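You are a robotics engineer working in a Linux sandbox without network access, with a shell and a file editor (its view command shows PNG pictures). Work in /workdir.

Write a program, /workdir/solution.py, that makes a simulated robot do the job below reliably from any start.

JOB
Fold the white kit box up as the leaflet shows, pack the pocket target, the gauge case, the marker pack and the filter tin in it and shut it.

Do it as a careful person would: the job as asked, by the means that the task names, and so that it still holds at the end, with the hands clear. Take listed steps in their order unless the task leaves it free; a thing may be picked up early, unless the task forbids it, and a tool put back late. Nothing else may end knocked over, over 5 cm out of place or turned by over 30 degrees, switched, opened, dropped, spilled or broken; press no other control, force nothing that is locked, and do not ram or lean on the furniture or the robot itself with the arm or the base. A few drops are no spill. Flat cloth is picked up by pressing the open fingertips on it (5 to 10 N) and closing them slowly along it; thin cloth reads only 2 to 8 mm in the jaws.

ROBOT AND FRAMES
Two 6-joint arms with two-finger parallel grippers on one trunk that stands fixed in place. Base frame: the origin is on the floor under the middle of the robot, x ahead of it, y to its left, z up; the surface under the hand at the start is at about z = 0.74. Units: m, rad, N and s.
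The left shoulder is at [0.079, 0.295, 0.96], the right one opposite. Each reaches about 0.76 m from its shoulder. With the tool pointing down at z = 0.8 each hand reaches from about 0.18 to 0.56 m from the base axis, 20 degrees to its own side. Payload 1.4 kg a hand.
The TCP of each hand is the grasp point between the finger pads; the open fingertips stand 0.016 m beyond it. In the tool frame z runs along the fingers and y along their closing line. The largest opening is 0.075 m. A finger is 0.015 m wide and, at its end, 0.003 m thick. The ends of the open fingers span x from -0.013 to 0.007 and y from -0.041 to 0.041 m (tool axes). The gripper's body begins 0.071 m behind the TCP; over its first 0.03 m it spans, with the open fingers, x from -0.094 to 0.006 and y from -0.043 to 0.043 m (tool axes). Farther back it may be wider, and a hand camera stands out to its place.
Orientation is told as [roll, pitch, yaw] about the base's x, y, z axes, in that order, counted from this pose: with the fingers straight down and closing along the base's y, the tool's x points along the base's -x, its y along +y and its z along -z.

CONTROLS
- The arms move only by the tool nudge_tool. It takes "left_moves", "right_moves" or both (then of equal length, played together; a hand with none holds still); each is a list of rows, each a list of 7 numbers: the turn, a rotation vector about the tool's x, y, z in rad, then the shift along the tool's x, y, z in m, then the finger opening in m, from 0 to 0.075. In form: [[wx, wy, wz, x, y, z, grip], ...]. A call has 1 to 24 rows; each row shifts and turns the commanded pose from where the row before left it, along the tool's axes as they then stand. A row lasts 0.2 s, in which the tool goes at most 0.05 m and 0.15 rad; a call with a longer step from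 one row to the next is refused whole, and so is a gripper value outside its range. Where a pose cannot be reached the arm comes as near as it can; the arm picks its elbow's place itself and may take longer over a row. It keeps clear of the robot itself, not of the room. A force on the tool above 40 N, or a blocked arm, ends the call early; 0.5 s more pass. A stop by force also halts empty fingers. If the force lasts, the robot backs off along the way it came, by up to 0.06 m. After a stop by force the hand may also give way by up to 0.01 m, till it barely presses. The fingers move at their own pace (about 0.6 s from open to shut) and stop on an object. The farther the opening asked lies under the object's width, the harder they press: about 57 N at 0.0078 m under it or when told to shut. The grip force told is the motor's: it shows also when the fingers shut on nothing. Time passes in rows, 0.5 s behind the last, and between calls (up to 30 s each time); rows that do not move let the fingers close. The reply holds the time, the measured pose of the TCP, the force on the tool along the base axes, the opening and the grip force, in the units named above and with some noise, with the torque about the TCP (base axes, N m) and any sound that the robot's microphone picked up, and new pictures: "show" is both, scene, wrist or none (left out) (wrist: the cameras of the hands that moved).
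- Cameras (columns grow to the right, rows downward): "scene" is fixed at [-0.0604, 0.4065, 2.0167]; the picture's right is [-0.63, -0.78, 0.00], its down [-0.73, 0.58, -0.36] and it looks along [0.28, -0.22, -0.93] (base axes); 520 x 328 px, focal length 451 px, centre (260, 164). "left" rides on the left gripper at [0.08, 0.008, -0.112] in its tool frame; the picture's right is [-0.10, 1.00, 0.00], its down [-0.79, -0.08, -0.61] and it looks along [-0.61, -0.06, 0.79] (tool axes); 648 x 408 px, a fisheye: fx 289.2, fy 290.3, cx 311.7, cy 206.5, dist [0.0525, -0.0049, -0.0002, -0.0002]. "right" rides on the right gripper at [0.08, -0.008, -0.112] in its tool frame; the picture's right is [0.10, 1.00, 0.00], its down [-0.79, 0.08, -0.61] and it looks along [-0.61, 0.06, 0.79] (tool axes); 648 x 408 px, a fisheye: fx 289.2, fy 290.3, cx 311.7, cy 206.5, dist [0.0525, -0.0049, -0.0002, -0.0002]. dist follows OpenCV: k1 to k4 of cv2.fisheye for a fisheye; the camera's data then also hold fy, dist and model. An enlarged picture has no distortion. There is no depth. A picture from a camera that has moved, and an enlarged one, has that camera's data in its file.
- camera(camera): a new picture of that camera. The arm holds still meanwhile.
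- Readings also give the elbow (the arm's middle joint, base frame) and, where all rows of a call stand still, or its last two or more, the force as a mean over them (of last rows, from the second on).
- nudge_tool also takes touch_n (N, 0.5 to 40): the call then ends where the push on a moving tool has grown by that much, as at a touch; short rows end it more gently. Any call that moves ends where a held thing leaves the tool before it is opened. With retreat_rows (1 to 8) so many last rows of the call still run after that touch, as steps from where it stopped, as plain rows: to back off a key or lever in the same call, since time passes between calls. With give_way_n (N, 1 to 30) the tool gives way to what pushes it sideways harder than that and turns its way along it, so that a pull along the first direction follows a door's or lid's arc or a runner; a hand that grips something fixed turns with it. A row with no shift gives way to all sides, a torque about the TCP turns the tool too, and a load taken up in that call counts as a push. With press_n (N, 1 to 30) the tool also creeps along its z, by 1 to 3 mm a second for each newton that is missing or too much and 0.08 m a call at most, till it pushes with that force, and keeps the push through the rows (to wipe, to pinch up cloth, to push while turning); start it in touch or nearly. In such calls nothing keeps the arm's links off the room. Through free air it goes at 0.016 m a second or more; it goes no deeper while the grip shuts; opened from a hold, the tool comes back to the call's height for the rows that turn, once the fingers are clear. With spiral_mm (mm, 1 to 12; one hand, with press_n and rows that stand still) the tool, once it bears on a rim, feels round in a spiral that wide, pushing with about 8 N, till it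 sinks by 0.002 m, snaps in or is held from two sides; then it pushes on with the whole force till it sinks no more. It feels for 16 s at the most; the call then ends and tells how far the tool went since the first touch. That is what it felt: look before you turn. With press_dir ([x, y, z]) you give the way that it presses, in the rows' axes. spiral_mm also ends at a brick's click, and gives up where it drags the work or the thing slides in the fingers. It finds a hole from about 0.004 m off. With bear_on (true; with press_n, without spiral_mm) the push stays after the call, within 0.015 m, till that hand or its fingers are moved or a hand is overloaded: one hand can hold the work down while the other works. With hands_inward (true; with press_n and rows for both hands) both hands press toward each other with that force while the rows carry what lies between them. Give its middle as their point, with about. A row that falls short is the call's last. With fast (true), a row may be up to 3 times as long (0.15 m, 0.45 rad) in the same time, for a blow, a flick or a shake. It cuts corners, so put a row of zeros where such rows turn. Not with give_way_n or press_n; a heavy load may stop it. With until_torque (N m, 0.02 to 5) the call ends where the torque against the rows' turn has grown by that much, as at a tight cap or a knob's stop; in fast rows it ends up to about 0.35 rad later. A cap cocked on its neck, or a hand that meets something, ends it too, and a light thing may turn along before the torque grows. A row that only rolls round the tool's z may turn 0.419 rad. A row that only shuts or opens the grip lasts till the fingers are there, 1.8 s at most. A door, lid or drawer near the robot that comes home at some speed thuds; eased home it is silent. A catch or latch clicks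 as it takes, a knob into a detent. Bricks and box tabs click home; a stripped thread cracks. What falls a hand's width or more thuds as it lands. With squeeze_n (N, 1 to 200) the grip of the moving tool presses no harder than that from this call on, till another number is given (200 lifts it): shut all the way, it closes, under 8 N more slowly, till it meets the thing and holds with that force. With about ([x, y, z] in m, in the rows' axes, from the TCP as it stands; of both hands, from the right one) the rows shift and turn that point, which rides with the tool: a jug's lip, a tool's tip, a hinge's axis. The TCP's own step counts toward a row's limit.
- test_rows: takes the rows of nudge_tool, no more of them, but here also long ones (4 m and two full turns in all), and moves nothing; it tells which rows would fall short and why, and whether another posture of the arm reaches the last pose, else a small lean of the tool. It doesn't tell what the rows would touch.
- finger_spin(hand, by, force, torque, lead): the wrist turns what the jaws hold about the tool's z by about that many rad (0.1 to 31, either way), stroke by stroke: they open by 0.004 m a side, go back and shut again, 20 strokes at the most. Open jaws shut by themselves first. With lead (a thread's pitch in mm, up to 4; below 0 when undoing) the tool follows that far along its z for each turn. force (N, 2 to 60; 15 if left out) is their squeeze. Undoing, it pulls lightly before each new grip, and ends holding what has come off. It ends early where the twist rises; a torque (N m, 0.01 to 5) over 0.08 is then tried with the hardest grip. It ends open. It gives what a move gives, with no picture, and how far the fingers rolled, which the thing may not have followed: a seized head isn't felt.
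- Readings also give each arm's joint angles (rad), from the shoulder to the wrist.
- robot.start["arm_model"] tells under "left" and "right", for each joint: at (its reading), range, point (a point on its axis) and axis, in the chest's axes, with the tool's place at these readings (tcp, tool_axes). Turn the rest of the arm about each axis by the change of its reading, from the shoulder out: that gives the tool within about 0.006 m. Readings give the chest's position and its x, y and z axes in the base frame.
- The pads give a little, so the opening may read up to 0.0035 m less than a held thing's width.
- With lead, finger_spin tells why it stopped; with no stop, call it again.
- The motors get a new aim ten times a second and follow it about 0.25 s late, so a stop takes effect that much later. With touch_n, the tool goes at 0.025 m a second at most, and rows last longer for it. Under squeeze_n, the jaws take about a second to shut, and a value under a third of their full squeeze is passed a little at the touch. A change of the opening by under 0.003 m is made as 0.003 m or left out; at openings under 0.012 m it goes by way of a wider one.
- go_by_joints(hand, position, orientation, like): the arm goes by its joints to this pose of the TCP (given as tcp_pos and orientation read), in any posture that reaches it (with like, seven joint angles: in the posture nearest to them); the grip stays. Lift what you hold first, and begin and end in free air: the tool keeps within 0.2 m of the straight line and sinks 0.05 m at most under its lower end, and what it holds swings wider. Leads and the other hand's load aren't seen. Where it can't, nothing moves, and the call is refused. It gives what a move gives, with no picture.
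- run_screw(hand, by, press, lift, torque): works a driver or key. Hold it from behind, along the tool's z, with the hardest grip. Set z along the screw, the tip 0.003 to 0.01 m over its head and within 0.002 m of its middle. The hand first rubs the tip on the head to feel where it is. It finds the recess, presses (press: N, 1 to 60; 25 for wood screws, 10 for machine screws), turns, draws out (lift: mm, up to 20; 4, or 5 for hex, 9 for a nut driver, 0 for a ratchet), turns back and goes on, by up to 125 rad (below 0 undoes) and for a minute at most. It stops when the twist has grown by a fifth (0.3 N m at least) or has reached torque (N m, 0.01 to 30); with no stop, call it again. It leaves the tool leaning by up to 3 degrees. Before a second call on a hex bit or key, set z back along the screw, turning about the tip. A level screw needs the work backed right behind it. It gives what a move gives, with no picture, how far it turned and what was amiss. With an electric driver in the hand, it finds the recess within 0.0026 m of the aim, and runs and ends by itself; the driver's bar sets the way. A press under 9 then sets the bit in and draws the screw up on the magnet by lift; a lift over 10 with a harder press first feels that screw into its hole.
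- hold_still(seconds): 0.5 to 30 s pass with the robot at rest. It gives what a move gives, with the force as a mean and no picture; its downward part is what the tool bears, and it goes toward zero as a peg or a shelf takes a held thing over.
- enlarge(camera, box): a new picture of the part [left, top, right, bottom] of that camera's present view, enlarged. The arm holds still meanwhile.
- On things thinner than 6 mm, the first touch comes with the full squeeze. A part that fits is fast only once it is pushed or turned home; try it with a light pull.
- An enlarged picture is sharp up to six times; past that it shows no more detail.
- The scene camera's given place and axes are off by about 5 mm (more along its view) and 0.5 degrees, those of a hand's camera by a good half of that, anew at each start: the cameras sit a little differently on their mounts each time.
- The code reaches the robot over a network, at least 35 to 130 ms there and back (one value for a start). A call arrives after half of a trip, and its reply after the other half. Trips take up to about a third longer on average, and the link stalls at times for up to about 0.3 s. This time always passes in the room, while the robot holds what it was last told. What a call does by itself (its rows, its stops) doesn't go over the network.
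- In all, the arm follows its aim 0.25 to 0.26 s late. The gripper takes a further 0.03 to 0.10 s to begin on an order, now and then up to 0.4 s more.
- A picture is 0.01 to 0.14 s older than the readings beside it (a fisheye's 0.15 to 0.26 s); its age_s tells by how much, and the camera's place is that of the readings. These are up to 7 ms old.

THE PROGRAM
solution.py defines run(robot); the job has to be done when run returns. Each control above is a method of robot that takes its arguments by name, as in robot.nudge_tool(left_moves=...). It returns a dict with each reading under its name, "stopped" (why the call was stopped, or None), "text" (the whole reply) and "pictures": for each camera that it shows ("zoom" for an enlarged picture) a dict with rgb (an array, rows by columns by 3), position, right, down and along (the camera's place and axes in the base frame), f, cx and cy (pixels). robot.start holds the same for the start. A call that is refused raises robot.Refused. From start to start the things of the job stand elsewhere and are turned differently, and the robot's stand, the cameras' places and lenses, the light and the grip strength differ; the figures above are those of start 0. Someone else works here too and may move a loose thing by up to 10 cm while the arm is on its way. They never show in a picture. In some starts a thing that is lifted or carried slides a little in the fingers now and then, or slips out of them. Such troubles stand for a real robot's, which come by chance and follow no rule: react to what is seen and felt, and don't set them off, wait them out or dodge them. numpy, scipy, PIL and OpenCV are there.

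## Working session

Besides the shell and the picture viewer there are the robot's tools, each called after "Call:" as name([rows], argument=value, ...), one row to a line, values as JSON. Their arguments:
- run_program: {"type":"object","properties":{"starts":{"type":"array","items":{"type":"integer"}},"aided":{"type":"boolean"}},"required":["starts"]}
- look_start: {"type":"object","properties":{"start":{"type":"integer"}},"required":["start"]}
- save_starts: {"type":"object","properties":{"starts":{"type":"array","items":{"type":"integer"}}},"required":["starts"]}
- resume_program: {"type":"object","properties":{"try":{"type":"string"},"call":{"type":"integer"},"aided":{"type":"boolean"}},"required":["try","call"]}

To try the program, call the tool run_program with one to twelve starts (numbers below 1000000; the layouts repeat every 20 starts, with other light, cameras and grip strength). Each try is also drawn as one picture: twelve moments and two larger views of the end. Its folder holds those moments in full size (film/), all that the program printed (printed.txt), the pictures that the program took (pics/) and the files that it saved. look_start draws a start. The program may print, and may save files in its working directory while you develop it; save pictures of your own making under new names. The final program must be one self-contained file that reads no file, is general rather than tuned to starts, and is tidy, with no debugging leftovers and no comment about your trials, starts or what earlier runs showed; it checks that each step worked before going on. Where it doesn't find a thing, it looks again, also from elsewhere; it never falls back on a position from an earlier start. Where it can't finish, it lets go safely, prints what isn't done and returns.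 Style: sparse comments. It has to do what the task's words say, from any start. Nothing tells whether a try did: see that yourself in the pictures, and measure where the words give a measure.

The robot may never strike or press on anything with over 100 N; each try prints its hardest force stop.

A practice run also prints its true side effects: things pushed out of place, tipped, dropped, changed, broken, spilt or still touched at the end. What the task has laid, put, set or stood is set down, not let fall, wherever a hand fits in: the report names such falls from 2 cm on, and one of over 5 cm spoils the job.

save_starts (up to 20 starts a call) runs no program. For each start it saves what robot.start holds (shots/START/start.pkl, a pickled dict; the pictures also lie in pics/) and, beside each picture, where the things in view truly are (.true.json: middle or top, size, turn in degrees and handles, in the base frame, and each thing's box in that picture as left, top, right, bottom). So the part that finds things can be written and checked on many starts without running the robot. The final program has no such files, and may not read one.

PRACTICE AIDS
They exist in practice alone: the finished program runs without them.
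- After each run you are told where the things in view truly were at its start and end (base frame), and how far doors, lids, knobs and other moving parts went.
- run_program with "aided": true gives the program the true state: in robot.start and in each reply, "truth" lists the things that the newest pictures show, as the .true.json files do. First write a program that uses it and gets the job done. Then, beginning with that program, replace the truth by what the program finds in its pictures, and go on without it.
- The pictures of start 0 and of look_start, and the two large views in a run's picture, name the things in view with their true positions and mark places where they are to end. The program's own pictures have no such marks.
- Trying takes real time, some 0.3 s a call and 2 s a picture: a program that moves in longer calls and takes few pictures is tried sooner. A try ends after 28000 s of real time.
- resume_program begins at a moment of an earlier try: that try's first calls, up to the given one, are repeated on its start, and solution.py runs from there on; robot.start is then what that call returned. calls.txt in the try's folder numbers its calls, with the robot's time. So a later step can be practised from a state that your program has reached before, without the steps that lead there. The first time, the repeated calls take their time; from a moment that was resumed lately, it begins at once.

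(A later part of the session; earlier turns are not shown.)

```bash
cd /workdir/dev; cat job.py
```

```text
def unit(v): return np.asarray(v,float)/np.linalg.norm(v)
def tool(z,cam):
    """Tool axes with the fingers along z and the camera's side toward cam."""
    z=unit(z); x=unit(cam-z*(z@cam))
    return np.array([x,np.cross(z,x),z]).T
class Crease:
    def __init__(s,o,ax,out,up): s.o,s.ax,s.out,s.up=o,ax,out,up
    def way(s,deg): return s.out*np.cos(np.radians(deg))+s.up*np.sin(np.radians(deg))
class Job(Mover):
    def RB(s): return rv([0,0,s.box[2]])
    def W(s,X,Y,Z=0.): return np.r_[s.box[:2],TABLE]+s.RB()@np.array([X,Y,Z])*MM
    def B(s,p): return s.RB().T@(p-np.r_[s.box[:2],TABLE])/MM
    def D(s,X,Y,Z=0.): return s.RB()@np.array([X,Y,Z],float)
    def crease(s,name,at):
        """The crease of a panel, seen from the point on it beside the flat blank's point `at`."""
        par,pt,ax,_=PANELS[name] if name!='roll' else ('front',(0,-139.),(-1,0),0); R,t=frames(s.ang)[par]; ax=np.r_[ax,0.]; pt=np.r_[pt,0.]
        o=pt+ax*((np.r_[at,0.]-pt)@ax); Rb=s.RB()
        c=Crease(s.W(0,0,1.5)+Rb@(t+R@o*MM),Rb@R@ax,Rb@R@np.cross(UP,ax),Rb@R@UP); c.r=np.linalg.norm(np.r_[at,0.]-o)*MM
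        return c
    def upright(s,h,pts,spin=0.,least=0.):
        """The steepest tool, leaning toward its own arm, that reaches all these points."""
        d=np.mean(pts,0)-s.arms[h].ch.pt[0]
        for tilt in np.arange(least,56,5.):
            R=rz(np.degrees(np.arctan2(d[1],d[0])))@ry(-tilt)@rz(spin)@R0
            if all(s.reach(h,p+.03*unit(d*[1,1,0])+UP*.03,R)[1]<.001 for p in pts): return R
        raise Fault(f'the {h} hand cannot reach {np.round(pts[0],3)}')
    def rise(s,h,z=.11):
        p,R=s.tip(h)[0],s.aim(h)[1]; a=s.arms[h]
        if a.grip<a.opening-.002: s.line(h,[(p,R,.075,a.push/2)],grip=.075,rest=2)
        if np.any(a.push): s.line(h,[(p,R,a.grip,UP*min(0,a.push[2])/2)])
        back=-R[:,2]/max(.5,-R[2,2])*max(0,TABLE+z-p[2])
        s.line(h,[(p+UP*.012,R),(p+back+UP*.012,R)],step=.03)
    def press(s,h,p,R,force):
        s.swing(h,p+UP*.09,R,grip=0)
        p=p+UP*.006*np.hypot(*R[:2,2])
        s.line(h,[(p+UP*.004,R),(p,R,0,-UP*3),(p,R,0,force)],step=.015)
    def park(s,h):
        s.swing(h,np.r_[.28,-.25,.92] if h=='right' else np.r_[.3,.46,.92],R0)
    def lever(s,h,name,at,cam,last=48.,inset=.011,squeeze=15.,press=20.,assist=4.,parts=1):
        """Stand one fingertip inside a crease, push the other against the flap's edge and tip the hand over."""
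        c=s.crease(name,at); a=s.arms[h]; first=max(0.,s.ang.get(name,0.)); inset=min(inset,.069-c.r)
        edge=lambda t:c.o+c.r*c.way(t)-HALF*c.way(t+90)
        A=c.o-c.out*inset+UP*HALF; e=(edge(first)-A)@c.way(90-np.degrees(2*HALF/(c.r+inset)))
        def pose(t,more,V,P=0.,dz=0.):
            E=edge(t)-A; L=np.linalg.norm(E)
            phi=np.degrees(np.arctan2(E@UP,E@c.out)-np.arcsin(e/L)); d=np.sqrt(L*L-e*e)
            mid=A+c.way(phi)*(d+max(0,more))/2+UP*dz; F=-UP*V-c.out*P
            M=np.cross(A-mid,F)*min(1,.8+(t-first)/15)+c.ax*.3*min(1,(t-first)/19)
            return mid,tool(-c.way(phi+90),cam),float(np.clip(d+more,0,.075)),np.r_[F,M]
        last=s.most(h,lambda t:pose(t+6,0,0),30,last)
        s.swing(h,*pose(first,0,0,dz=.07)[:2],grip=pose(first,.006,0)[2])
        s.line(h,[pose(first,.006,0,dz=.004)],rest=1,squeeze_n=squeeze)
        s.line(h,[pose(first,.006,2)]*2+[pose(first,.006,press),pose(first,.006,press,assist)],rest=1)
        p,R,g,F=pose(first,0,press,assist); s.line(h,[(p,R,0.,F)],grip=0,rest=4); o0=a.opening
        for ts in np.array_split(np.linspace(first,last,9)[1:],parts):
            s.line(h,[pose(t,-1,press,assist) for t in ts],turn=.13)
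            say('lever',name,first,last,'open',o0/MM,g/MM,a.opening/MM,pose(ts[-1],0,0)[2]/MM,s.last[h+'_grasp_force'],a.force,ang(s))
        p,R,g,F=pose(last,0,press/2)
        s.line(h,[(p,R,a.grip,F),(p,R,.075,-UP*2)],rest=1,squeeze_n=200)
        s.line(h,[(p-R[:,2]*.02+UP*.01,R),(p+UP*.07,tool(-UP,cam))],step=.03)
    def erect(s,h,name,at,cam,depth=.016,tilt=25.):
        """Close the fingers over a half-raised flap, rising with its edge till it stands between them."""
        c=s.crease(name,at); a=s.arms[h]; first=min(80,s.ang[name])
        edge=lambda deg:c.o+c.r*c.way(deg)-HALF*c.way(deg+90)
        top=90-s.most(h,lambda t:(edge(first)+c.way(85-t)*.05,tool(-c.way(85-t),cam)),0,min(tilt,max(0,55-first)))
        e0=min(depth,((edge(first)-c.o)@UP-.0035*np.cos(np.radians(top)))/np.sin(np.radians(top)))
        def pose(deg,hand,more=0.,V=3.,off=0.,dz=0.):
            t=np.radians(hand-deg); z=-c.way(hand); y=c.way(hand-90); f=min(1,(deg-first)/30)
            e=e0+f*(depth-e0); d=e*np.tan(t)+.003/np.cos(t); g=float(np.clip(d+more,0,.075))
            return edge(deg)+z*(e-dz)+c.out*off-y*max(g,d)/2,tool(z,cam),g,np.r_[-UP*V,c.ax*.3*min(1,(deg-first)/max(20,first))]
        w=pose(first,top,.02,0,.008,.06); s.swing(h,*w[:2],grip=w[2])
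        s.line(h,[pose(first,top,.02,0,.008,.002)],rest=1,squeeze_n=200); stf(s,h,f'at {top}')
        s.line(h,[pose(first,top,.01,2,.003),pose(first,top,-.003,3),pose(first+3,top,-.006,3)],rest=3,loose=True); stf(s,h,f'in {a.opening:.4f} {s.last[h+"_grasp_force"]}')
        s.line(h,[pose(t,top,-.007) for t in np.linspace(first+3,top,9)[1:]]+[pose(t,t,-.004) for t in np.linspace(top,90,4)[1:]],rest=2,loose=True); stf(s,h,f'up {a.opening:.4f}')
        return c,(s.tip(h)[0]-c.o)@UP
    def most(s,h,pose,lo,hi):
        """The largest value up to hi at which pose(value) is in reach."""
        return next((t for t in np.arange(hi,lo,-3.) if s.reach(h,*pose(t)[:2])[1]<.0005),lo)
    def take(s,h,name,at,cam):
        c,r=s.erect(h,name,at,cam,.014); d=(s.tip(h)[0]-c.o)@c.out
        s.box[:2]+=c.out[:2]*d; s.ang[name]=90.
        return max(r,c.r-.017)
    def slide(s,h,to):
        p,R=s.aim(h); b=np.r_[s.box[:2],TABLE]; b1=np.r_[to[:2],TABLE]; turn=(to[2]-s.box[2]+np.pi)%(2*np.pi)-np.pi
        Q=lambda f:rv(UP*turn*f); M=s.arms[h].push[3:]*.7
        s.line(h,[(b+f*(b1-b)+Q(f)@(p-b),Q(f)@R,0.,np.r_[0,0,0,Q(f)@M]) for f in np.linspace(0,1,9)[1:]],step=.02,turn=.07,rest=1)
        s.box=np.array(to,float)
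    def let_go(s,h):
        p,R=s.aim(h); s.line(h,[(p,R,.05)],grip=.05,rest=1); s.line(h,[(p+UP*.05,R)]); stf(s,h,'off')
    def overfold(s,h,name,at,cam,r,last):
        c=s.crease(name,at)
        P=lambda deg,M=.3:(c.o+c.way(deg)*r,tool(-c.way(deg),cam),0.,np.r_[-UP*3,c.ax*M])
        last=s.most(h,lambda t:P(t+6),90,last)
        s.line(h,[P(t) for t in np.linspace(90,last,7)[1:]],step=.006,turn=.1,rest=3); stf(s,h,f'turned {r:.4f} {last}')
        s.line(h,[P(t,.3*(t-80)/(last-80)) for t in np.linspace(last,90,5)[1:]],turn=.13)
    def ear(s,h,name,last=150.,far=.039,depth=.014,wait=0,flip=1):
        """Take an ear by its faces and swing it in about its crease."""
        sg=1 if name[-1]=='R' else -1; end=-1 if name[0]=='f' else 1; side='side'+name[-1]; a=s.arms[h]
        turn=sg*end; corner=s.W(sg*91.5,end*83.2,1.5); first=s.ang.get(name,0.)
        def pose(deg,wall,grip,M=0.,dz=0.):
            lean=lambda t,d:rv(s.D(0,-sg)*np.radians(t-90))@rz(turn*d); Q=lean(wall,deg); R=lean(stand,max(deg,least))@tool(-UP,s.D(0,-turn*flip))
            top=corner+Q@(s.D(0,end)*far+UP*.0456); foot=top-Q@UP*depth/np.sin(np.radians(wall+90-stand))
            mid=(top+R[:,2]*depth+foot)/2
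            return mid-R[:,2]*dz,R,grip,np.r_[0,0,0,UP*turn*M]
        wall=s.ang[side]
        for stand,least in [(u,v) for v in (0,15,30) for u in np.linspace(min(wall,90),90,4)]:
            if s.reach(h,*pose(first,wall,0,dz=.06)[:2])[1]<.0005 and s.reach(h,*pose(first,wall,0)[:2])[1]<.0005: break
        s.swing(h,*pose(first,wall,0,dz=.06)[:2],grip=.045)
        s.line(h,[pose(first,wall,.045)],rest=1); stf(s,h,f'at {least}')
        mid=max(first,least)+5
        s.line(h,[pose(first,wall,.025),pose(mid+10,wall,.02),pose(mid+3,(wall+stand)/2,.008),pose(mid,stand,0.,dz=.001)],step=.008,rest=2,loose=True); stf(s,h,f'in {a.opening:.4f} {bx(s)}')
        s.line(h,[pose(t,stand,0.,.08,.001) for t in np.linspace(mid,last,16)[1:]],turn=.14,rest=3); stf(s,h,f'turned {bx(s)}')
        if wait: s.call('hold_still',seconds=wait)
        s.line(h,[pose(t,stand,0.,dz=.001) for t in np.linspace(last,last*.55,6)[1:]],turn=.14)
        p,R=s.aim(h); s.line(h,[(p,R,.03)],grip=.03,rest=1); s.line(h,[(p-R[:,2]*.05,R)]); stf(s,h,f'off {bx(s)}')
    def hold(s,h,X,Y,force=9.,spin=0.):
        p=s.W(X,Y,3); R=s.upright(h,[p],spin,least=25); s.press(h,p,R,-UP*force)
    def on(s,name,X,Y,Z=0.,**ang):
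        """A point of a panel and the panel's axes, at these crease angles."""
        R,t=frames({**s.ang,**ang})[name]
        return s.W(0,0,1.5)+s.RB()@(t+R@np.array([X,Y,Z])*MM),s.RB()@R
    def raise_front(s,h,X=15.):
        cam=s.D(1,0); c,r=s.erect(h,'roll',(X,-187.1),cam,.014); Y=-139-max(r,c.r-.017)/MM; ax=s.D(-1,0)
        def pose(f,total,H,V,M):
            p,R=s.on('inner',X,Y,front=f,top=(total-f)/2,inner=(total-f)/2)
            return p,tool(R[:,1],cam),0.,np.r_[s.D(0,H,-V),ax*M]
        for w in ((0,100,5,2,.35),(15,115,7,2,.35),(35,132,7,2,.3),(60,145,6,2,.1),(88,146,6,2,0)):
            s.line(h,[pose(*w)],step=.006,rest=8*(w[0]>80)); stf(s,h,f'front {w[0]} {bx(s)}')
        s.line(h,[pose(70,125,3,1,0),pose(50,95,0,0,0)],step=.008); s.let_go(h)
    def roll_in(s,h,X=0.,r=38.):
        """Push the inner wall over and down with one fingertip, then clamp the double wall."""
        cam=s.D(1,0); a=s.arms[h]; f0,i0=s.ang['front'],s.ang['roll']
        def pose(f,total,tilt,grip,H,V,gap=0.):
            top=np.interp(total,(50,130,180),(0,15,90)); p,_=s.on('inner',X,-141.5-r,-3.5-gap,front=f,top=top,inner=total-top)
            z=s.D(0,np.sin(np.radians(tilt)),-np.cos(np.radians(tilt))); y=s.D(0,np.cos(np.radians(tilt)),np.sin(np.radians(tilt)))
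            F=s.D(0,H,-V)
            return p-y*grip/2,tool(z,cam),grip,np.r_[F,np.cross(y*grip/2,F)]
        p,R,g,_=pose(f0,i0,20,.05,0,0,10); s.swing(h,p+UP*.04,R,grip=g)
        s.line(h,[(p,R)],rest=1); stf(s,h,'at')
        for w in ((f0+8,i0+8,20,.05,1.5,1),(70,i0+12,20,.05,2,3),(86,i0+22,20,.05,1,6),(88,90,15,.05,-1,9),(88,110,10,.05,-2.5,11),(88,130,5,.045,-4,11),(88,145,0,.04,-5,9)):
            s.line(h,[pose(*w)],step=.006,rest=1); stf(s,h,f'roll {w[:2]}',(0,1,0))
        R=tool(-UP,cam); s.save('down')
        for g,Z,V in ((.03,26,8),(.022,25,6),(.014,24,6),(0.,23,6)):
            s.line(h,[(s.W(X,-83.2,Z),R,g,-UP*V)],step=.003,rest=3,loose=True); stf(s,h,f'clamp {a.opening:.4f} {s.last[h+"_grasp_force"]} {"click" in s.last["text"]} {bx(s)}')
    def flatten(s,h,name,at,cam,r,turn=122.,last=152.,heavy=20.,parts=1):
        """Turn the pinched flap over by the wrist, then roll onto the outer fingertip and press it down."""
        c=s.crease(name,at); a=s.arms[h]; e=c.r-r
        def pose(deg,hand,F=ZERO[:3],M=0.,more=-.01):
            t=np.radians(deg-hand); d=e*np.sin(t)+.003*np.cos(t); y=-c.way(hand+90)*d/2
            return c.o+r*c.way(deg)-HALF*c.way(deg+90)-y,tool(-c.way(hand),cam),max(0,d+more),np.r_[F,c.ax*M+np.cross(y,F)]
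        turn=s.most(h,lambda t:pose(t+5,t+5),100,turn)
        push=lambda deg,N:c.way(deg+90)*N-c.way(deg)*N*np.interp(deg,(115,150),(.6,.4))
        s.line(h,[pose(t,t,push(t,8*f),.3*(1-f)) for f in np.linspace(0,1,5)[1:] for t in [90+f*(turn-90)]],step=.006,rest=1); stf(s,h,f'turned {r:.4f} {turn} {bx(s)}')
        way=lambda f:pose(turn+(last-turn)*min(1,f*1.4),turn+(100-turn)*f**1.5,push(turn+(last-turn)*min(1,f*1.4),9+(heavy-9)*f*f),0,-.003+.012*f)
        for fs in np.array_split(np.linspace(0,1,9)[1:],parts):
            s.line(h,[way(f) for f in fs],step=.005,rest=2); stf(s,h,f'flat {fs[-1]:.2f} {a.opening:.4f} {s.last[h+"_grasp_force"]} {bx(s)}')
        s.call('hold_still',seconds=8); stf(s,h,'held')
        s.line(h,[pose(t,95,push(t,N),0,m) for t,N,m in ((last-10,8,.01),(120,3,.02),(95,0,.03))],step=.008)
        p,R=s.aim(h); s.line(h,[(p+UP*.04,R)]); stf(s,h,'off')
    def crush(s,h,name,at,cam,loads=(20,26,30,30,30),last=156):
        """Set the fingertips on a standing flap's edge, draw it over and press it down."""
        c=s.crease(name,at); R=tool(-UP,cam); a=s.arms[h]; first=s.ang[name]
        def pose(deg,V,dz=0.,k=1.):
            t=np.radians(deg); E=c.o+c.r*c.way(deg)+UP*(HALF*abs(np.cos(t))+dz)+c.out*.001*np.clip((deg-90)/60,0,1)
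            M=min(.3,.005*(deg-first))*k; H=np.clip((M+V*c.r*np.cos(t))/(c.r*np.sin(t)),0,.6*V)
            return E,R,0.,-UP*V-c.out*H
        s.swing(h,*pose(first,0,.04)[:2],grip=0.)
        s.line(h,[pose(first,0,.004)],rest=1); stf(s,h,'at')
        s.line(h,[pose(first,2),pose(first+3,5)],rest=1); stf(s,h,'on')
        s.line(h,[pose(t,np.interp(t,(90,120,140),(6,8,12))) for t in np.linspace(first+3,140,9)[1:]],step=.005,rest=2); stf(s,h,f'over {bx(s)}')
        for V in loads:
            deg=np.degrees(np.arctan2((s.tip(h)[0]-c.o)@UP-HALF,0)) if 0 else 180-np.degrees(np.arcsin(((s.tip(h)[0]-c.o)@UP-.0013)/c.r))
            if deg>last: break
            s.line(h,[pose(deg+1,V)],step=.005,rest=10); stf(s,h,f'V {V} {deg:.0f} {a.force}')
        s.line(h,[pose(t,V,k=k) for t,V,k in ((deg,12,1),(140,7,.7),(120,5,.4),(100,3,.1),(92,0,0))],step=.006)
        p,R=s.aim(h); s.line(h,[(p+UP*.04,R)]); stf(s,h,f'off {bx(s)}')
    def grab(s,h,X,Y,cam,Z=28.):
        R=tool(-UP,cam); p=s.W(X,Y,Z)
        s.swing(h,p+UP*.06,R,grip=.04); s.line(h,[(p,R)],rest=1); s.line(h,[(p,R,0.)],grip=0,rest=3)
    def carry(s,h,path):
        """Take the pinched box along poses (x, y, yaw, lift)."""
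        p,R=s.aim(h); p=s.RB().T@(p-s.W(0,0)); R=s.RB().T@R; pts=[]; a=np.r_[s.box,0.]
        for b in path:
            for f in np.linspace(0,1,int(abs(b[2]-a[2])/.1)+2)[1:]:
                x,y,yaw,z=a+f*(np.array(b)-a); Q=rv(UP*yaw); pts.append((np.r_[x,y,TABLE+z]+Q@p,Q@R,0.))
            a=np.array(b)
        s.line(h,pts,step=.02,turn=.11,rest=2); s.box=a[:3]
```

```bash
cd /workdir/dev; for f in z1.py z2.py z3.py y9.py y6.py y7.py y8.py lib.py off.py dry.py last.sh py sheet.py txt.py; do echo "#### $f"; cat $f; done; ls ../runs | tail -30 | tr '\n' ' '; ls ../runs/070*; sed -n '/^def main/,/^STATE/p' ../runs/070*/solution.py 2>/dev/null | cut -c1-300 | head -40
```

```text
#### z1.py
def goods(s):
    return {t['name']:t for t in s.last.get('truth',[]) if t['name'] in ('pocket target','gauge case','marker pack','filter tin')}
def relook(s): s.call('camera',camera='scene'); s.look()
def lift_lid(s,h,r,last=96.):
    cam=s.D(-1,0)
    def pose(b,f,M=0.,T=0.,g=0.):
        p,R=s.on('flap',0,297.7+r/MM,back=b,lid=0.,flap=f); t=np.radians(b)
        return p,rv(R[:,2]*np.radians(32))@tool(-R[:,1],cam),g,np.r_[s.D(0,-np.sin(t),np.cos(t))*M/.21+s.D(0,np.cos(t),np.sin(t))*T,0,0,0]
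    p,R=s.aim(h); s.line(h,[(p,R,.02)],grip=.02,rest=1); s.line(h,[pose(0,80,g=.02)]); s.line(h,[pose(0,80)],grip=0,rest=3)
    f=lambda u:80-55*u/last
    for b in np.linspace(0,last,7)[1:]:
        s.line(h,[pose(u,f(u),.2,4) for u in np.linspace(b-last/6,b,3)[1:]],rest=1); stf(s,h,f'lift {b} {bx(s)}')
    s.call('hold_still',seconds=8)
    s.line(h,[pose(u,f(u),0.) for u in np.linspace(last,last*.55,4)[1:]],rest=1); stf(s,h,'down')
    p,R=s.aim(h); s.line(h,[(p,R,.05)],grip=.05,rest=1); s.line(h,[(p-R[:,2]*.04,R)]); stf(s,h,'off')
def main(s):
    h='left'; relook(s)
    s.hold('right',0,0,12)
    lift_lid(s,h,.024)
    s.rise('right'); s.swing(h,np.r_[.3,.5,.98],R0); s.park('right'); relook(s); say(s.ang,bx(s)); s.save('lifted')
    h='right'
    for name,(X,Y) in (('pocket target',(-46,35)),('gauge case',(-46,-27)),('marker pack',(46,35)),('filter tin',(46,-27))):
        R=ry(-20)@R0
        t=goods(s).get(name) or dict(centre=s.G[name]); p=np.array(t['centre']); s.swing(h,p+UP*.07,R,grip=.066,rest=1,show='wrist')
        t=goods(s)[name]; p=np.array(t['centre']); p[2]=.744+.005
        s.line(h,[(p+UP*.05,R),(p,R)],rest=1); s.line(h,[(p,R,0.)],grip=0,rest=5,squeeze_n=20); a=s.arms[h]; f0=a.force
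        q=s.W(X,Y,8.5); Q=s.RB()@R
        s.line(h,[(p+UP*.075,R),(q+UP*.075,Q),(q+UP*.01,Q),(q,Q)],step=.025,rest=2); stf(s,h,f'put {name} {a.opening}')
        s.line(h,[(q,Q,a.opening+.012)],grip=a.opening+.012,rest=2); s.line(h,[(q+UP*.075,Q)],squeeze_n=200)
    s.park(h); relook(s); say([t['centre'] for t in goods(s).values()]); s.save('packed'); s.peek(.3,(0,100,0))
Exp.G={'pocket target':[.343,-.234,.752],'gauge case':[.343,-.31,.754],'marker pack':[.447,-.234,.753],'filter tin':[.447,-.31,.753]}
#### z2.py
def goods(s):
    return {t['name']:t for t in s.last.get('truth',[]) if t['name'] in ('pocket target','gauge case','marker pack','filter tin')}
def relook(s): s.call('camera',camera='scene'); s.look()
def stand(s,h,name,at,cam):
    for k in range(5):
        relook(s)
        if s.ang.get(name,0)>9: break
        s.lever(h,name,at,cam,parts=2); s.look(); say('  ',s.ang[name],bx(s))
    relook(s)
    return s.take(h,name,at,cam)
def main(s):
    h='left'; s.look(); X=58
    def pose(th,V,g,Z=17):
        t=np.radians(th); R=tool(s.D(np.sin(t),0,-np.cos(t)),s.D(1,0)); F=-UP*V
        return s.W(X,-83.2,Z),R,g,np.r_[F,np.cross(s.D(-.13,0),F)]
    s.line(h,[pose(22,0,.012),pose(10,0,.03),pose(0,0,.04),pose(0,0,.04,80)]); s.rise('right'); s.park('right'); relook(s)
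    s.grab(h,91.5,0,s.D(0,1)); s.carry(h,[(*s.box,.01),(.385,.325,np.pi,.01),(.385,.325,np.pi,0)]); s.let_go(h); relook(s)
    s.hold('right',0,316)
    for name in ('bearR','bearL'):
        s.ear(h,name,last=159); s.look()
    s.rise('right'); s.park('right'); s.save('ears'); relook(s)
    s.grab(h,91.5,45,s.D(0,1)); P=np.pi
    c=lambda x,y,yaw,z=.015:(x-.118*-np.sin(yaw),y-.118*np.cos(yaw),yaw,z)
    s.carry(h,[(*s.box,.015),c(.37,.38,P)]+[c(.37-.04*np.sin(t),.38,t) for t in np.linspace(P,0,9)[1:]]+[(.38,.07,0,.015),(.38,.07,0,0)])
    s.let_go(h); relook(s); say(bx(s)); s.save('turned')
    G=(('wingR',(126.4,230),s.D(0,1)),('wingL',(-126.4,230),s.D(0,1)),('flap',(0,335.8),s.D(-1,0)))
    for g in G[:2]:
        r=stand(s,h,*g); s.flatten(h,*g,r,heavy=10,parts=2); s.look(); say('  ',s.ang[g[0]],bx(s))
    s.save('wings')
    r=stand(s,h,*G[2]); s.overfold(h,*G[2],r,128); s.save('flap'); say(r)
#### z3.py
def relook(s): s.call('camera',camera='scene'); s.look()
def lean(s,lam,psi):
    R=tool(s.D(0,-np.sin(np.radians(lam)),-np.cos(np.radians(lam))),s.D(-1,0))
    return rv(-R[:,1]*np.radians(psi)*np.sign(np.cross(-R[:,1],R[:,2])@s.D(1,0)))@R
def push(s,phi,S=135.,N=1.2,V=0.,gap=0.):
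    b=min(phi,90); d=27*np.tan(np.radians(max(0,67-phi)))+np.interp(phi,(100,150),(5,3))+gap
    p,R=s.on('lid',0,134.7+S,-d,back=b,lid=phi-b)
    return p,lean(s,np.interp(phi,(100,160),(35,25)),25),0.,R[:,2]*N-UP*V
def goods(s):
    return {t['name']:t for t in s.last.get('truth',[]) if t['name'] in ('pocket target','gauge case','marker pack','filter tin')}
Exp.G={'pocket target':[.343,-.234,.752],'gauge case':[.343,-.31,.754],'marker pack':[.447,-.234,.753],'filter tin':[.447,-.31,.753]}
def pack(s):
    h='right'; a=s.arms[h]; R=ry(-20)@R0
    for name,(X,Y) in (('pocket target',(-40,35)),('gauge case',(-40,-27)),('marker pack',(44,35)),('filter tin',(44,-27))):
        p=np.array(s.G[name]); s.swing(h,p+UP*.07,R,grip=.066,rest=1,show='wrist')
        for k in range(4):
            say(name,goods(s)[name]['centre'],s.tip(h)[0]*1e3,s.last['time_s'])
            p=np.array(goods(s)[name]['centre']); p[2]=.744+.005
            s.line(h,[(p+UP*.04,R,.06)],rest=1,show='wrist'); say(name,goods(s)[name]['centre'],s.last['time_s'])
            s.line(h,[(p+UP*.022,R,.06)],rest=1,show='wrist'); say(name,goods(s)[name]['centre'],s.last['time_s'])
            if np.linalg.norm((goods(s)[name]['centre']-p)[:2])<.003: break
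        s.line(h,[(p,R)],rest=1); s.line(h,[(p,R,0.)],grip=0,rest=5,squeeze_n=20)
        q=s.W(X,Y,8.5); Q=s.RB()@R
        s.line(h,[(p+UP*.075,R),(q+UP*.075,Q),(q+UP*.01,Q),(q,Q)],step=.025,rest=2); stf(s,h,f'put {name} {a.opening}')
        s.line(h,[(q,Q,a.opening+.012)],grip=a.opening+.012,rest=2); s.line(h,[(q+UP*.075,Q)],squeeze_n=200)
    s.park(h); relook(s); say([s.B(np.array(t['centre'])) for t in goods(s).values()]); s.save('packed')
def main(s):
    h='left'; k='right'; relook(s); Rp=lean(s,-30,15); S=110
    def left(phi,N,H):
        p,R,g,F=push(s,phi,S,N); return p,R,g,F-s.D(0,H)
    s.line(h,[push(s,157,60,2.7),left(157,1.5,0),left(160,1.5,0)],rest=1,step=.006); s.call('camera',camera='scene'); stf(s,h,'110')
    s.line(k,[(s.W(0,-120,86),Rp)],rest=1); off=np.zeros(3); lo=np.zeros(3)
    def both(phi,N,Y,Z,H,n=1):
        nonlocal off,lo
        for i in range(n):
            w=left(phi,N,H*.35)
            s.play({h:s.plan(h,[(w[0]+lo,*w[1:])],step=.004,rest=1),k:s.plan(k,[(s.W(0,Y,Z)+off,Rp,0,s.D(0,H))],step=.006,rest=1)})
            e=s.W(0,Y,Z)-s.tip(k)[0]; off+=e*np.r_[.8,.8,.6]; el=(w[0]-s.tip(h)[0])[2]; lo+=UP*.6*el
            s.call('camera',camera='scene'); stf(s,k,f'paddle {bx(s)}'); stf(s,h,'   left')
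            if np.linalg.norm(e)<.003: break
    for w in ((160,1.5,-94,82,1),(160,2,-84,78,3),(160,2.5,-76,75,4.5),(160,2.5,-71,74,5,5),(164,2.5,-73,63,5,3),(168,2.5,-75,53,5,3),(173,5,-78,53,4)): both(*w)
    s.save('in')
    s.line(k,[(s.W(0,-82,58),Rp),(s.W(0,-125,75),Rp)]); s.call('camera',camera='scene'); stf(s,k,'away')
    for phi,N in ((177,5),(180,8),(180,15)):
        s.line(h,[push(s,phi,S,N=N)],rest=2,step=.004); say(s.last.get('heard')); s.call('camera',camera='scene'); stf(s,h,f'push {phi} {bx(s)}')
    s.save('shut')
    s.rise(h,.1); s.park(k); relook(s); say(true_angles(s.last))
    s.swing(h,np.r_[.3,.5,.98],R0); s.call('hold_still',seconds=30); relook(s); say(true_angles(s.last)); s.peek(.2,(0,0,50))
#### y9.py
def main(s):
    h='left'; s.call('camera',camera='scene'); s.look()
    s.grab(h,91.5,45,s.D(0,1)); P=np.pi
    c=lambda x,y,yaw,z=.015:(x-.118*-np.sin(yaw),y-.118*np.cos(yaw),yaw,z)
    s.carry(h,[(*s.box,.015),c(.37,.38,P)]+[c(.37-.04*np.sin(t),.38,t) for t in np.linspace(P,0,9)[1:]]+[(.38,.07,0,.015),(.38,.07,0,0)])
    s.let_go(h); s.call('camera',camera='scene'); s.look(); say(bx(s)); s.save('turned')
    G=(('wingR',(126.4,230),s.D(0,1)),('wingL',(-126.4,230),s.D(0,1)),('flap',(0,335.8),s.D(-1,0)))
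    for name,at,cam in G:
        s.call('camera',camera='scene'); s.look()
        for k in range(3):
            if s.ang.get(name,0)>16: break
            s.lever(h,name,at,cam,parts=2); s.look(); say('  ',s.ang[name],bx(s))
    s.save('lev')
    for g in G[:2]:
        s.call('camera',camera='scene'); s.look()
        r=s.take(h,*g); s.flatten(h,*g,r,heavy=10,parts=2); s.look(); say('  ',s.ang[g[0]],bx(s))
    s.save('wings')
    s.swing(h,np.r_[.25,.62,.95],R0); s.peek(.3,(0,100,0))
#### y6.py
def main(s):
    s.swing('right',np.r_[.3,-.3,.95],R0); s.swing('left',np.r_[.3,.5,.95],R0); s.call('camera',camera='scene')
    for name,at,cam in (('sideL',(-139,-10),(0,-1)),('sideR',(139,-10),(0,-1)),('inner',(0,-187.1),(1,0)),('wingR',(126.4,190),(0,1))):
        for k in range(2):
            now=s.ang.get(name,0)
            if now>14: break
            try: s.lever('left',name,at,s.D(*cam),last=32 if name[-1]=='R' else 40,parts=3 if k else 1,**(dict(inset=.015,slide=.009,last2=0) if 0 else {}))
            except Fault as e: say(s.robot.n,str(e)[-120:]); s.rise('left')
            s.look(); say('   ',s.ang.get(name),ang(s),bx(s))
    s.save('lev')
#### y7.py
def main(s):
    s.look(); h='left'; g=('sideR',(139,-20))
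    r=s.take(h,*g,s.D(0,1)); s.slide(h,(.357,.55,np.pi)); s.look(); say(bx(s))
    s.overfold(h,*g,s.D(0,1),r,150); s.slide(h,(.385,.32,np.pi)); s.let_go(h); s.look(); say(bx(s))
    s.hold('right',0,316)
    for name in ('fearL','fearR','bearR','bearL'):
        s.ear('left',name); s.look()
    s.save('ears')
    s.swing('left',np.r_[.25,.55,.95],R0); s.peek()
#### y8.py
def main(s):
    h='left'; s.swing(h,np.r_[.25,.62,.95],R0); s.call('camera',camera='scene'); s.look()
    for k in range(3):
        if s.ang['roll']>16: break
        s.lever(h,'roll',(15,-187.1),s.D(1,0),last=48); s.look(); say(s.ang['roll'],ang(s),bx(s))
    s.save('roll')
    s.raise_front(h); s.look(); say(s.ang); s.save('front')
    s.swing(h,np.r_[.25,.62,.95],R0); s.peek()
#### lib.py
from sheet import *
for f in ('head','kin','model','track','arm'): exec(open(f'/workdir/dev/{f}.py').read())
np.set_printoptions(suppress=True,linewidth=200,precision=2)
#### off.py
import pickle,glob,numpy as np
G={}
exec('\n'.join(open(f'/workdir/dev/{p}.py').read() for p in ['head','kin','model','track','arm','move','job','dbg','e3']),G)
globals().update(G); np.set_printoptions(suppress=True,linewidth=200,precision=2)
def state(run,name):
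    d=pickle.load(open(glob.glob(f'/workdir/runs/{run}*/state_{name}.pkl')[0],'rb')); s=Exp.__new__(Exp); d.pop('n'); arms=d.pop('arms'); chs=d.pop('chs'); s.__dict__.update(d); s.arms={}
    for h in arms:
        a=s.arms[h]=Arm.__new__(Arm); a.__dict__.update(arms[h]); a.ch=Chain.__new__(Chain); a.ch.__dict__.update(chs[h])
    return s
#### dry.py
import sys,os,pickle,numpy as np,runpy,json,glob
os.chdir('/tmp')
G={}; exec(compile(open('/workdir/solution.py').read(),'solution.py','exec'),G)
n=int(sys.argv[1])%20 if len(sys.argv)>1 else 12
start=pickle.load(open(f'/workdir/shots/{n}/start.pkl','rb'))
class Mock:
    class Refused(Exception):pass
    def __init__(s): s.start=start
    def __getattr__(s,n): return lambda **k:dict(stopped=None,text='every row is in reach',pictures=start['pictures'])
orig=G['Mover'].play
def play(s,plans,**k):
    r=orig(s,plans,**k)
    for a in s.arms.values(): a.q=a.goal.copy(); a.opening=max(a.grip,.002); a.force=np.zeros(3); s.last.update({a.h+'_grasp_force':0})
    return r
G['Mover'].play=play
G['Exp'].look=lambda s,*a,**k:None
def calib(s):
    b=[t for f in glob.glob(f'/workdir/shots/{n}/pics/*.true.json') for t in json.load(open(f))['things'] if t['name']=='white kit box'][0]
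    s.box=np.r_[b['centre'][:2],np.radians(b['yaw']%360)]; s.ang={}; s.shown={}; s.boff=np.zeros(3)
G['Exp'].calib=calib
G['run'](Mock())
t=open('/tmp/say.txt').read()
print(t[-600:] if 'Error' in t or 'Fault' in t else 'dry ok')
#### last.sh
#!/bin/bash
date +%T; d=$(ls -d /workdir/runs/* | tail -1); cat $d/say.txt; cd /workdir/dev; python3 show.py - "${1:-n>0}" ${2:-0.6} ${3:-5} 2>&1 | tail -1
#### py
#!/bin/bash
cd /workdir/dev; PYTHONPATH=/workdir/dev:$PYTHONPATH exec python3 "$@"
#### sheet.py
import sys,glob,pickle,numpy as np,cv2
def sheet(ims,out,cols=3,scale=1.0,labels=None):
    ims=[cv2.resize(i,None,fx=scale,fy=scale,interpolation=cv2.INTER_AREA) if scale!=1 else i.copy() for i in ims]
    H=max(i.shape[0] for i in ims);W=max(i.shape[1] for i in ims)
    S=np.zeros((H*((len(ims)+cols-1)//cols),W*cols,3),np.uint8)
    for k,i in enumerate(ims):
        i=np.ascontiguousarray(i)
        cv2.putText(i,str(labels[k] if labels else k),(4,16),0,0.55,(255,0,0),2)
        S[k//cols*H:k//cols*H+i.shape[0],k%cols*W:k%cols*W+i.shape[1]]=i
    cv2.imwrite(out,S[:,:,::-1])
def load(run):
    return pickle.load(open(glob.glob(f'/workdir/runs/{run}*/log.pkl')[0],'rb'))
_load=load
def load(run):
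    L=_load(run)
    for e in L:
        if 'r' in e:
            for c in e['r'].get('pictures',{}).values():
                if c['rgb'].ndim<3: c['rgb']=cv2.imdecode(c['rgb'],1)
    return L
def pics(L):
    return [(e.get('n',0),h,c) for e in L if 'r' in e for h,c in e['r'].get('pictures',{}).items()]
#### txt.py
from lib import *
import sys
L=load(sys.argv[1] if sys.argv[1]!='-' else sorted(glob.glob('/workdir/runs/*'))[-1].split('/')[-1])
keys=('time_s','left_','right_','chest','left joints','right joints','truth','pic')
for e in L:
    if 'r' in e and e.get('n') and (len(sys.argv)<3 or eval(sys.argv[2],dict(n=e['n']))):
        t=[l for l in e['r']['text'].split('\n') if not l.startswith(keys)]
        if t: print(e['n'],' | '.join(t)[:400])
057_start13 058_start13 059_start13 060_start13 061_start13 062_start13 063_start13 064_start13 065_start13 066_start13 067_start13 068_start13 069_start13 070_start13 071_start13 072_start13 073_start13 074_start13 075_start13 076_start13 077_start13 078_start13 079_start13 080_start13 081_start13 082_start13 083_start13 084_start13 085_start13 086_start13 calls.txt
film
film.png
log.pkl
pics
printed.txt
say.txt
solution.py
state_press.pkl
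def main(s):
    h='left'; s.look(); a=s.arms[h]; X=58
    def pose(th,V,g,Z=17):
        t=np.radians(th); R=tool(s.D(np.sin(t),0,-np.cos(t)),s.D(1,0)); F=-UP*V
        return s.W(X,-83.2,Z),R,g,np.r_[F,np.cross(s.D(-.13,0),F)]
    s.line(h,[pose(0,0,.012),pose(21,0,.012)],step=.004,rest=2,loose=True)
    for V,g in ((5,.012),(10,.012),(15,.012),(20,.012),(25,.012),(29,.012),(29,.009)):
        s.line(h,[pose(22,V,g)],step=.004,rest=2,loose=True); stf(s,h,f'V {V} {a.opening:.4f} {s.last[h+"_grasp_force"]} {"click" in s.last["text"]} {a.force} {bx(s)}')
    s.save('press')
    s.line(h,[pose(22,0,.012),pose(10,0,.03),pose(0,0,.04),pose(0,0,.04,80)]); stf(s,h,'off')
    s.swing(h,np.r_[.25,.62,.95],R0); s.peek()

STATE='gASV2ToAAAAAAAB9lCiMBXNjZW5llH2UKIwIcG9zaXRpb26UjBZudW1weS5fY29yZS5tdWx0aWFycmF5lIwMX3JlY29uc3RydWN0lJOUjAVudW1weZSMB25kYXJyYXmUk5RLAIWUQwFilIeUUpQoSwFLA4WUaAeMBWR0eXBllJOUjAJmOJSJiIeUUpQoSwOMATyUTk5OSv////9K/////0sAdJRiiUMYv30dOGdEyT/rc7UV+8vOP9IA3gIJivs/lHSUYowFcmlnaHSUaAZoCUsAhZRoC4eUUpQoS
```

View /workdir/runs/086_start13/film.png

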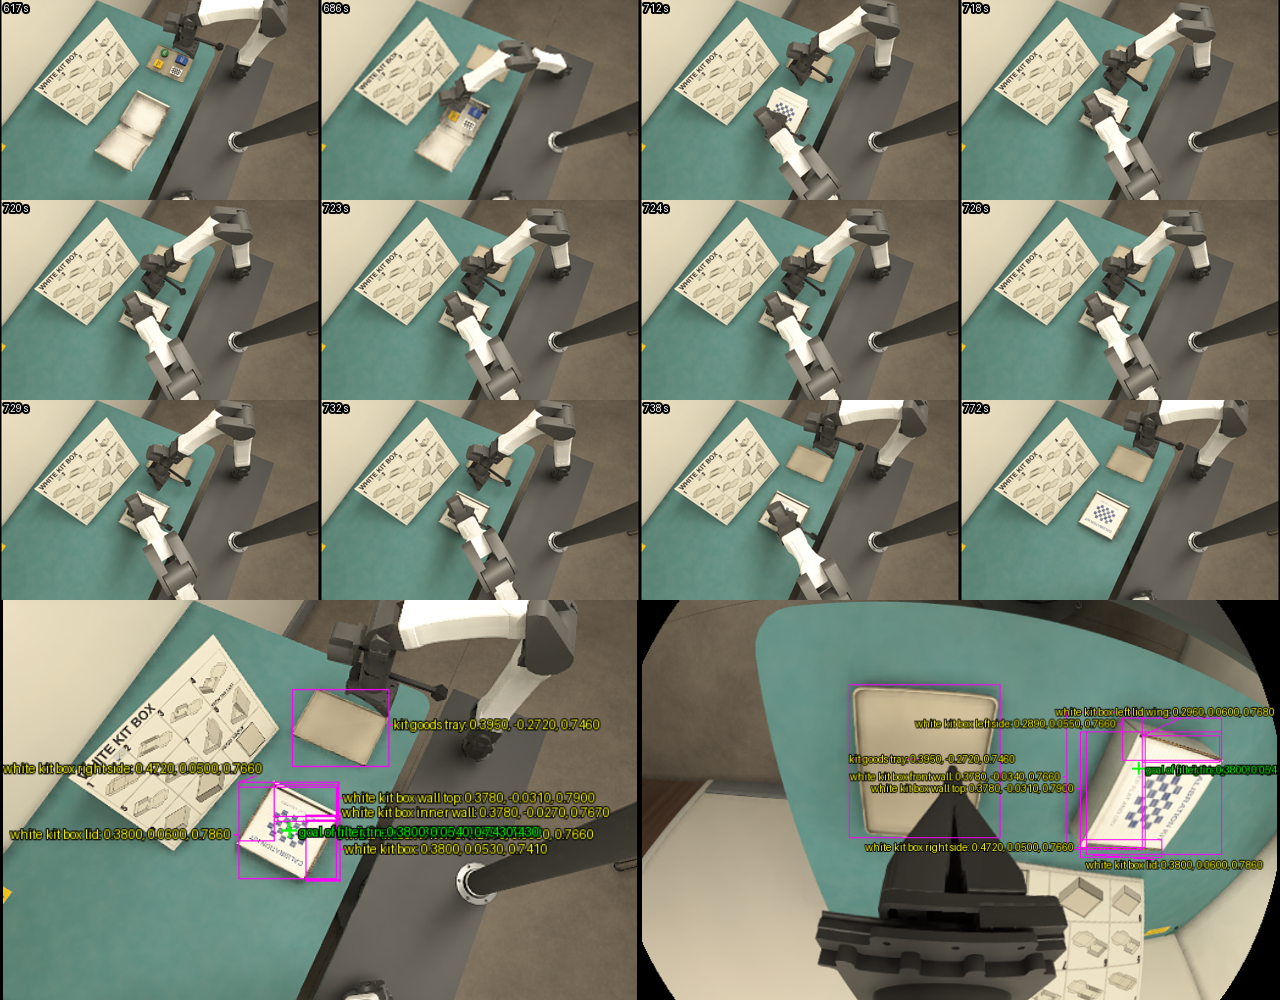

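View /workdir/pics/leaf.png

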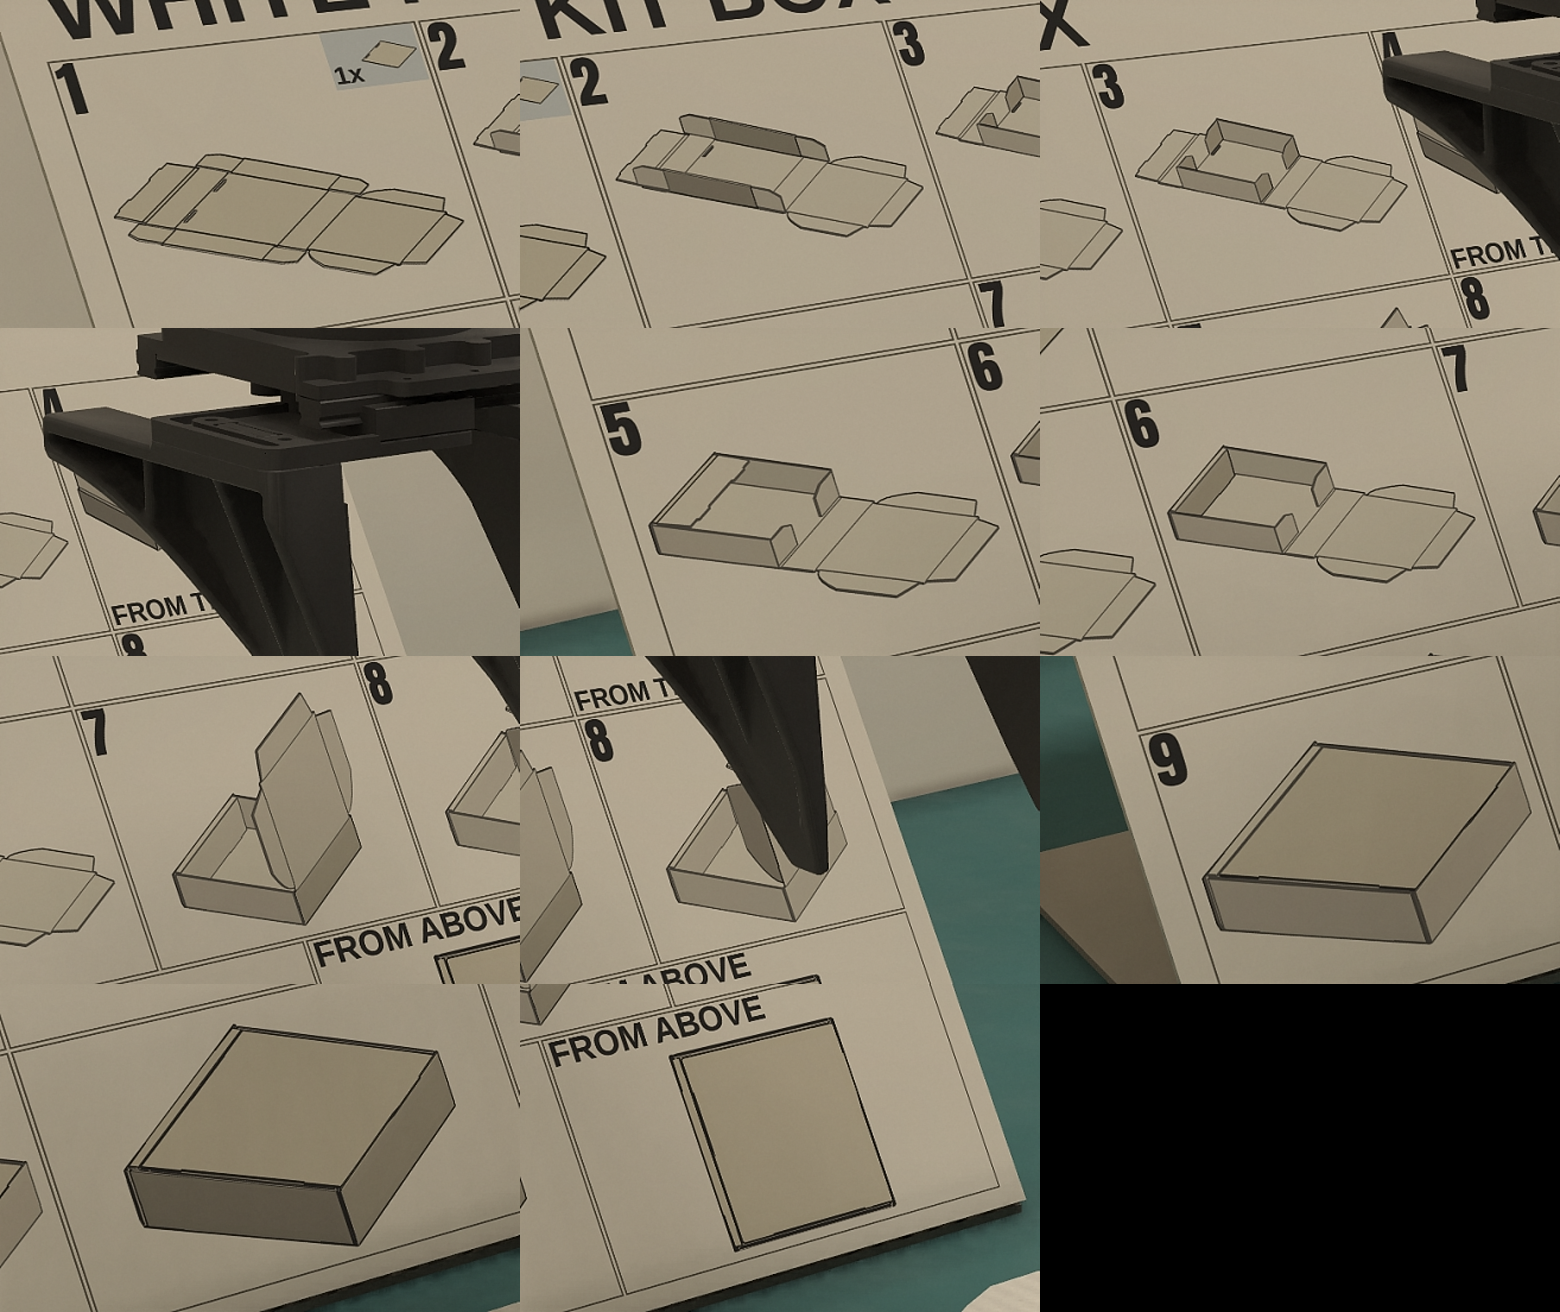

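```bash
cd /workdir/dev; cat t12.py; cat show.py; ./py t12.py; ls -la ../pics | tail -20
```

```text
from lib import *
import pickle,json,glob
tiles=[]
for k in range(20):
    st=pickle.load(open(f'/workdir/shots/{k}/start.pkl','rb')); c=st['pictures']['scene']; pc,Rc=cam_pose(c)
    xs=np.arange(.95,-.1,-.0035); ys=np.arange(.85,-.6,-.0035); X,Y=np.meshgrid(xs,ys,indexing='ij')
    uv=project(c,(np.stack([X,Y,X*0+.74],-1)-pc)@Rc).astype('f4')
    im=cv2.remap(c['rgb'],uv[...,0],uv[...,1],cv2.INTER_LINEAR)
    for x in (.15,.55): cv2.line(im,(0,int((.95-x)/.0035)),(500,int((.95-x)/.0035)),(255,0,0),1)
    for y in (0,.3): cv2.line(im,(int((.85-y)/.0035),0),(int((.85-y)/.0035),400),(255,0,0),1)
    cv2.putText(im,str(k),(5,20),0,.7,(255,255,0),2); tiles.append(im)
    for f in glob.glob(f'/workdir/shots/{k}/pics/*scene*.true.json'):
        for t in json.load(open(f))['things']:
            if 'leaf' in t['name']: print(k,{a:b for a,b in t.items() if a not in('name','box')})
cv2.imwrite('/workdir/pics/a.png',np.vstack([np.hstack(tiles[i:i+4]) for i in range(0,20,4)])[...,::-1])
import sys,glob
from sheet import *
run=sys.argv[1] if len(sys.argv)>1 and sys.argv[1]!='-' else sorted(glob.glob('/workdir/runs/*'))[-1].split('/')[-1]
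P=pics(load(run))
if len(sys.argv)>2 and sys.argv[2]!='-': P=[p for p in P if eval(sys.argv[2],dict(n=p[0],h=p[1]))]
sc=float(sys.argv[3]) if len(sys.argv)>3 else 0.75
cols=int(sys.argv[4]) if len(sys.argv)>4 else 4
sheet([cv2.resize(c['rgb'],(int(520*sc),int(328*sc)),interpolation=cv2.INTER_AREA) for n,h,c in P],'/workdir/pics/a.png',cols,1,[f'{n}{h[0]}' for n,h,c in P])
total 10340
drwxr-xr-x 2 agent agent    4096 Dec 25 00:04 .
drwxr-xr-x 7 agent agent    4096 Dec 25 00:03 ..
-rw-r--r-- 1 agent agent 3090601 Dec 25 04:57 a.png
-rw-r--r-- 1 agent agent 2596716 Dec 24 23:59 all0.png
-rw-r--r-- 1 agent agent 2612791 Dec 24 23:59 all1.png
-rw-r--r-- 1 agent agent 2275273 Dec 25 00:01 leaf.png
```

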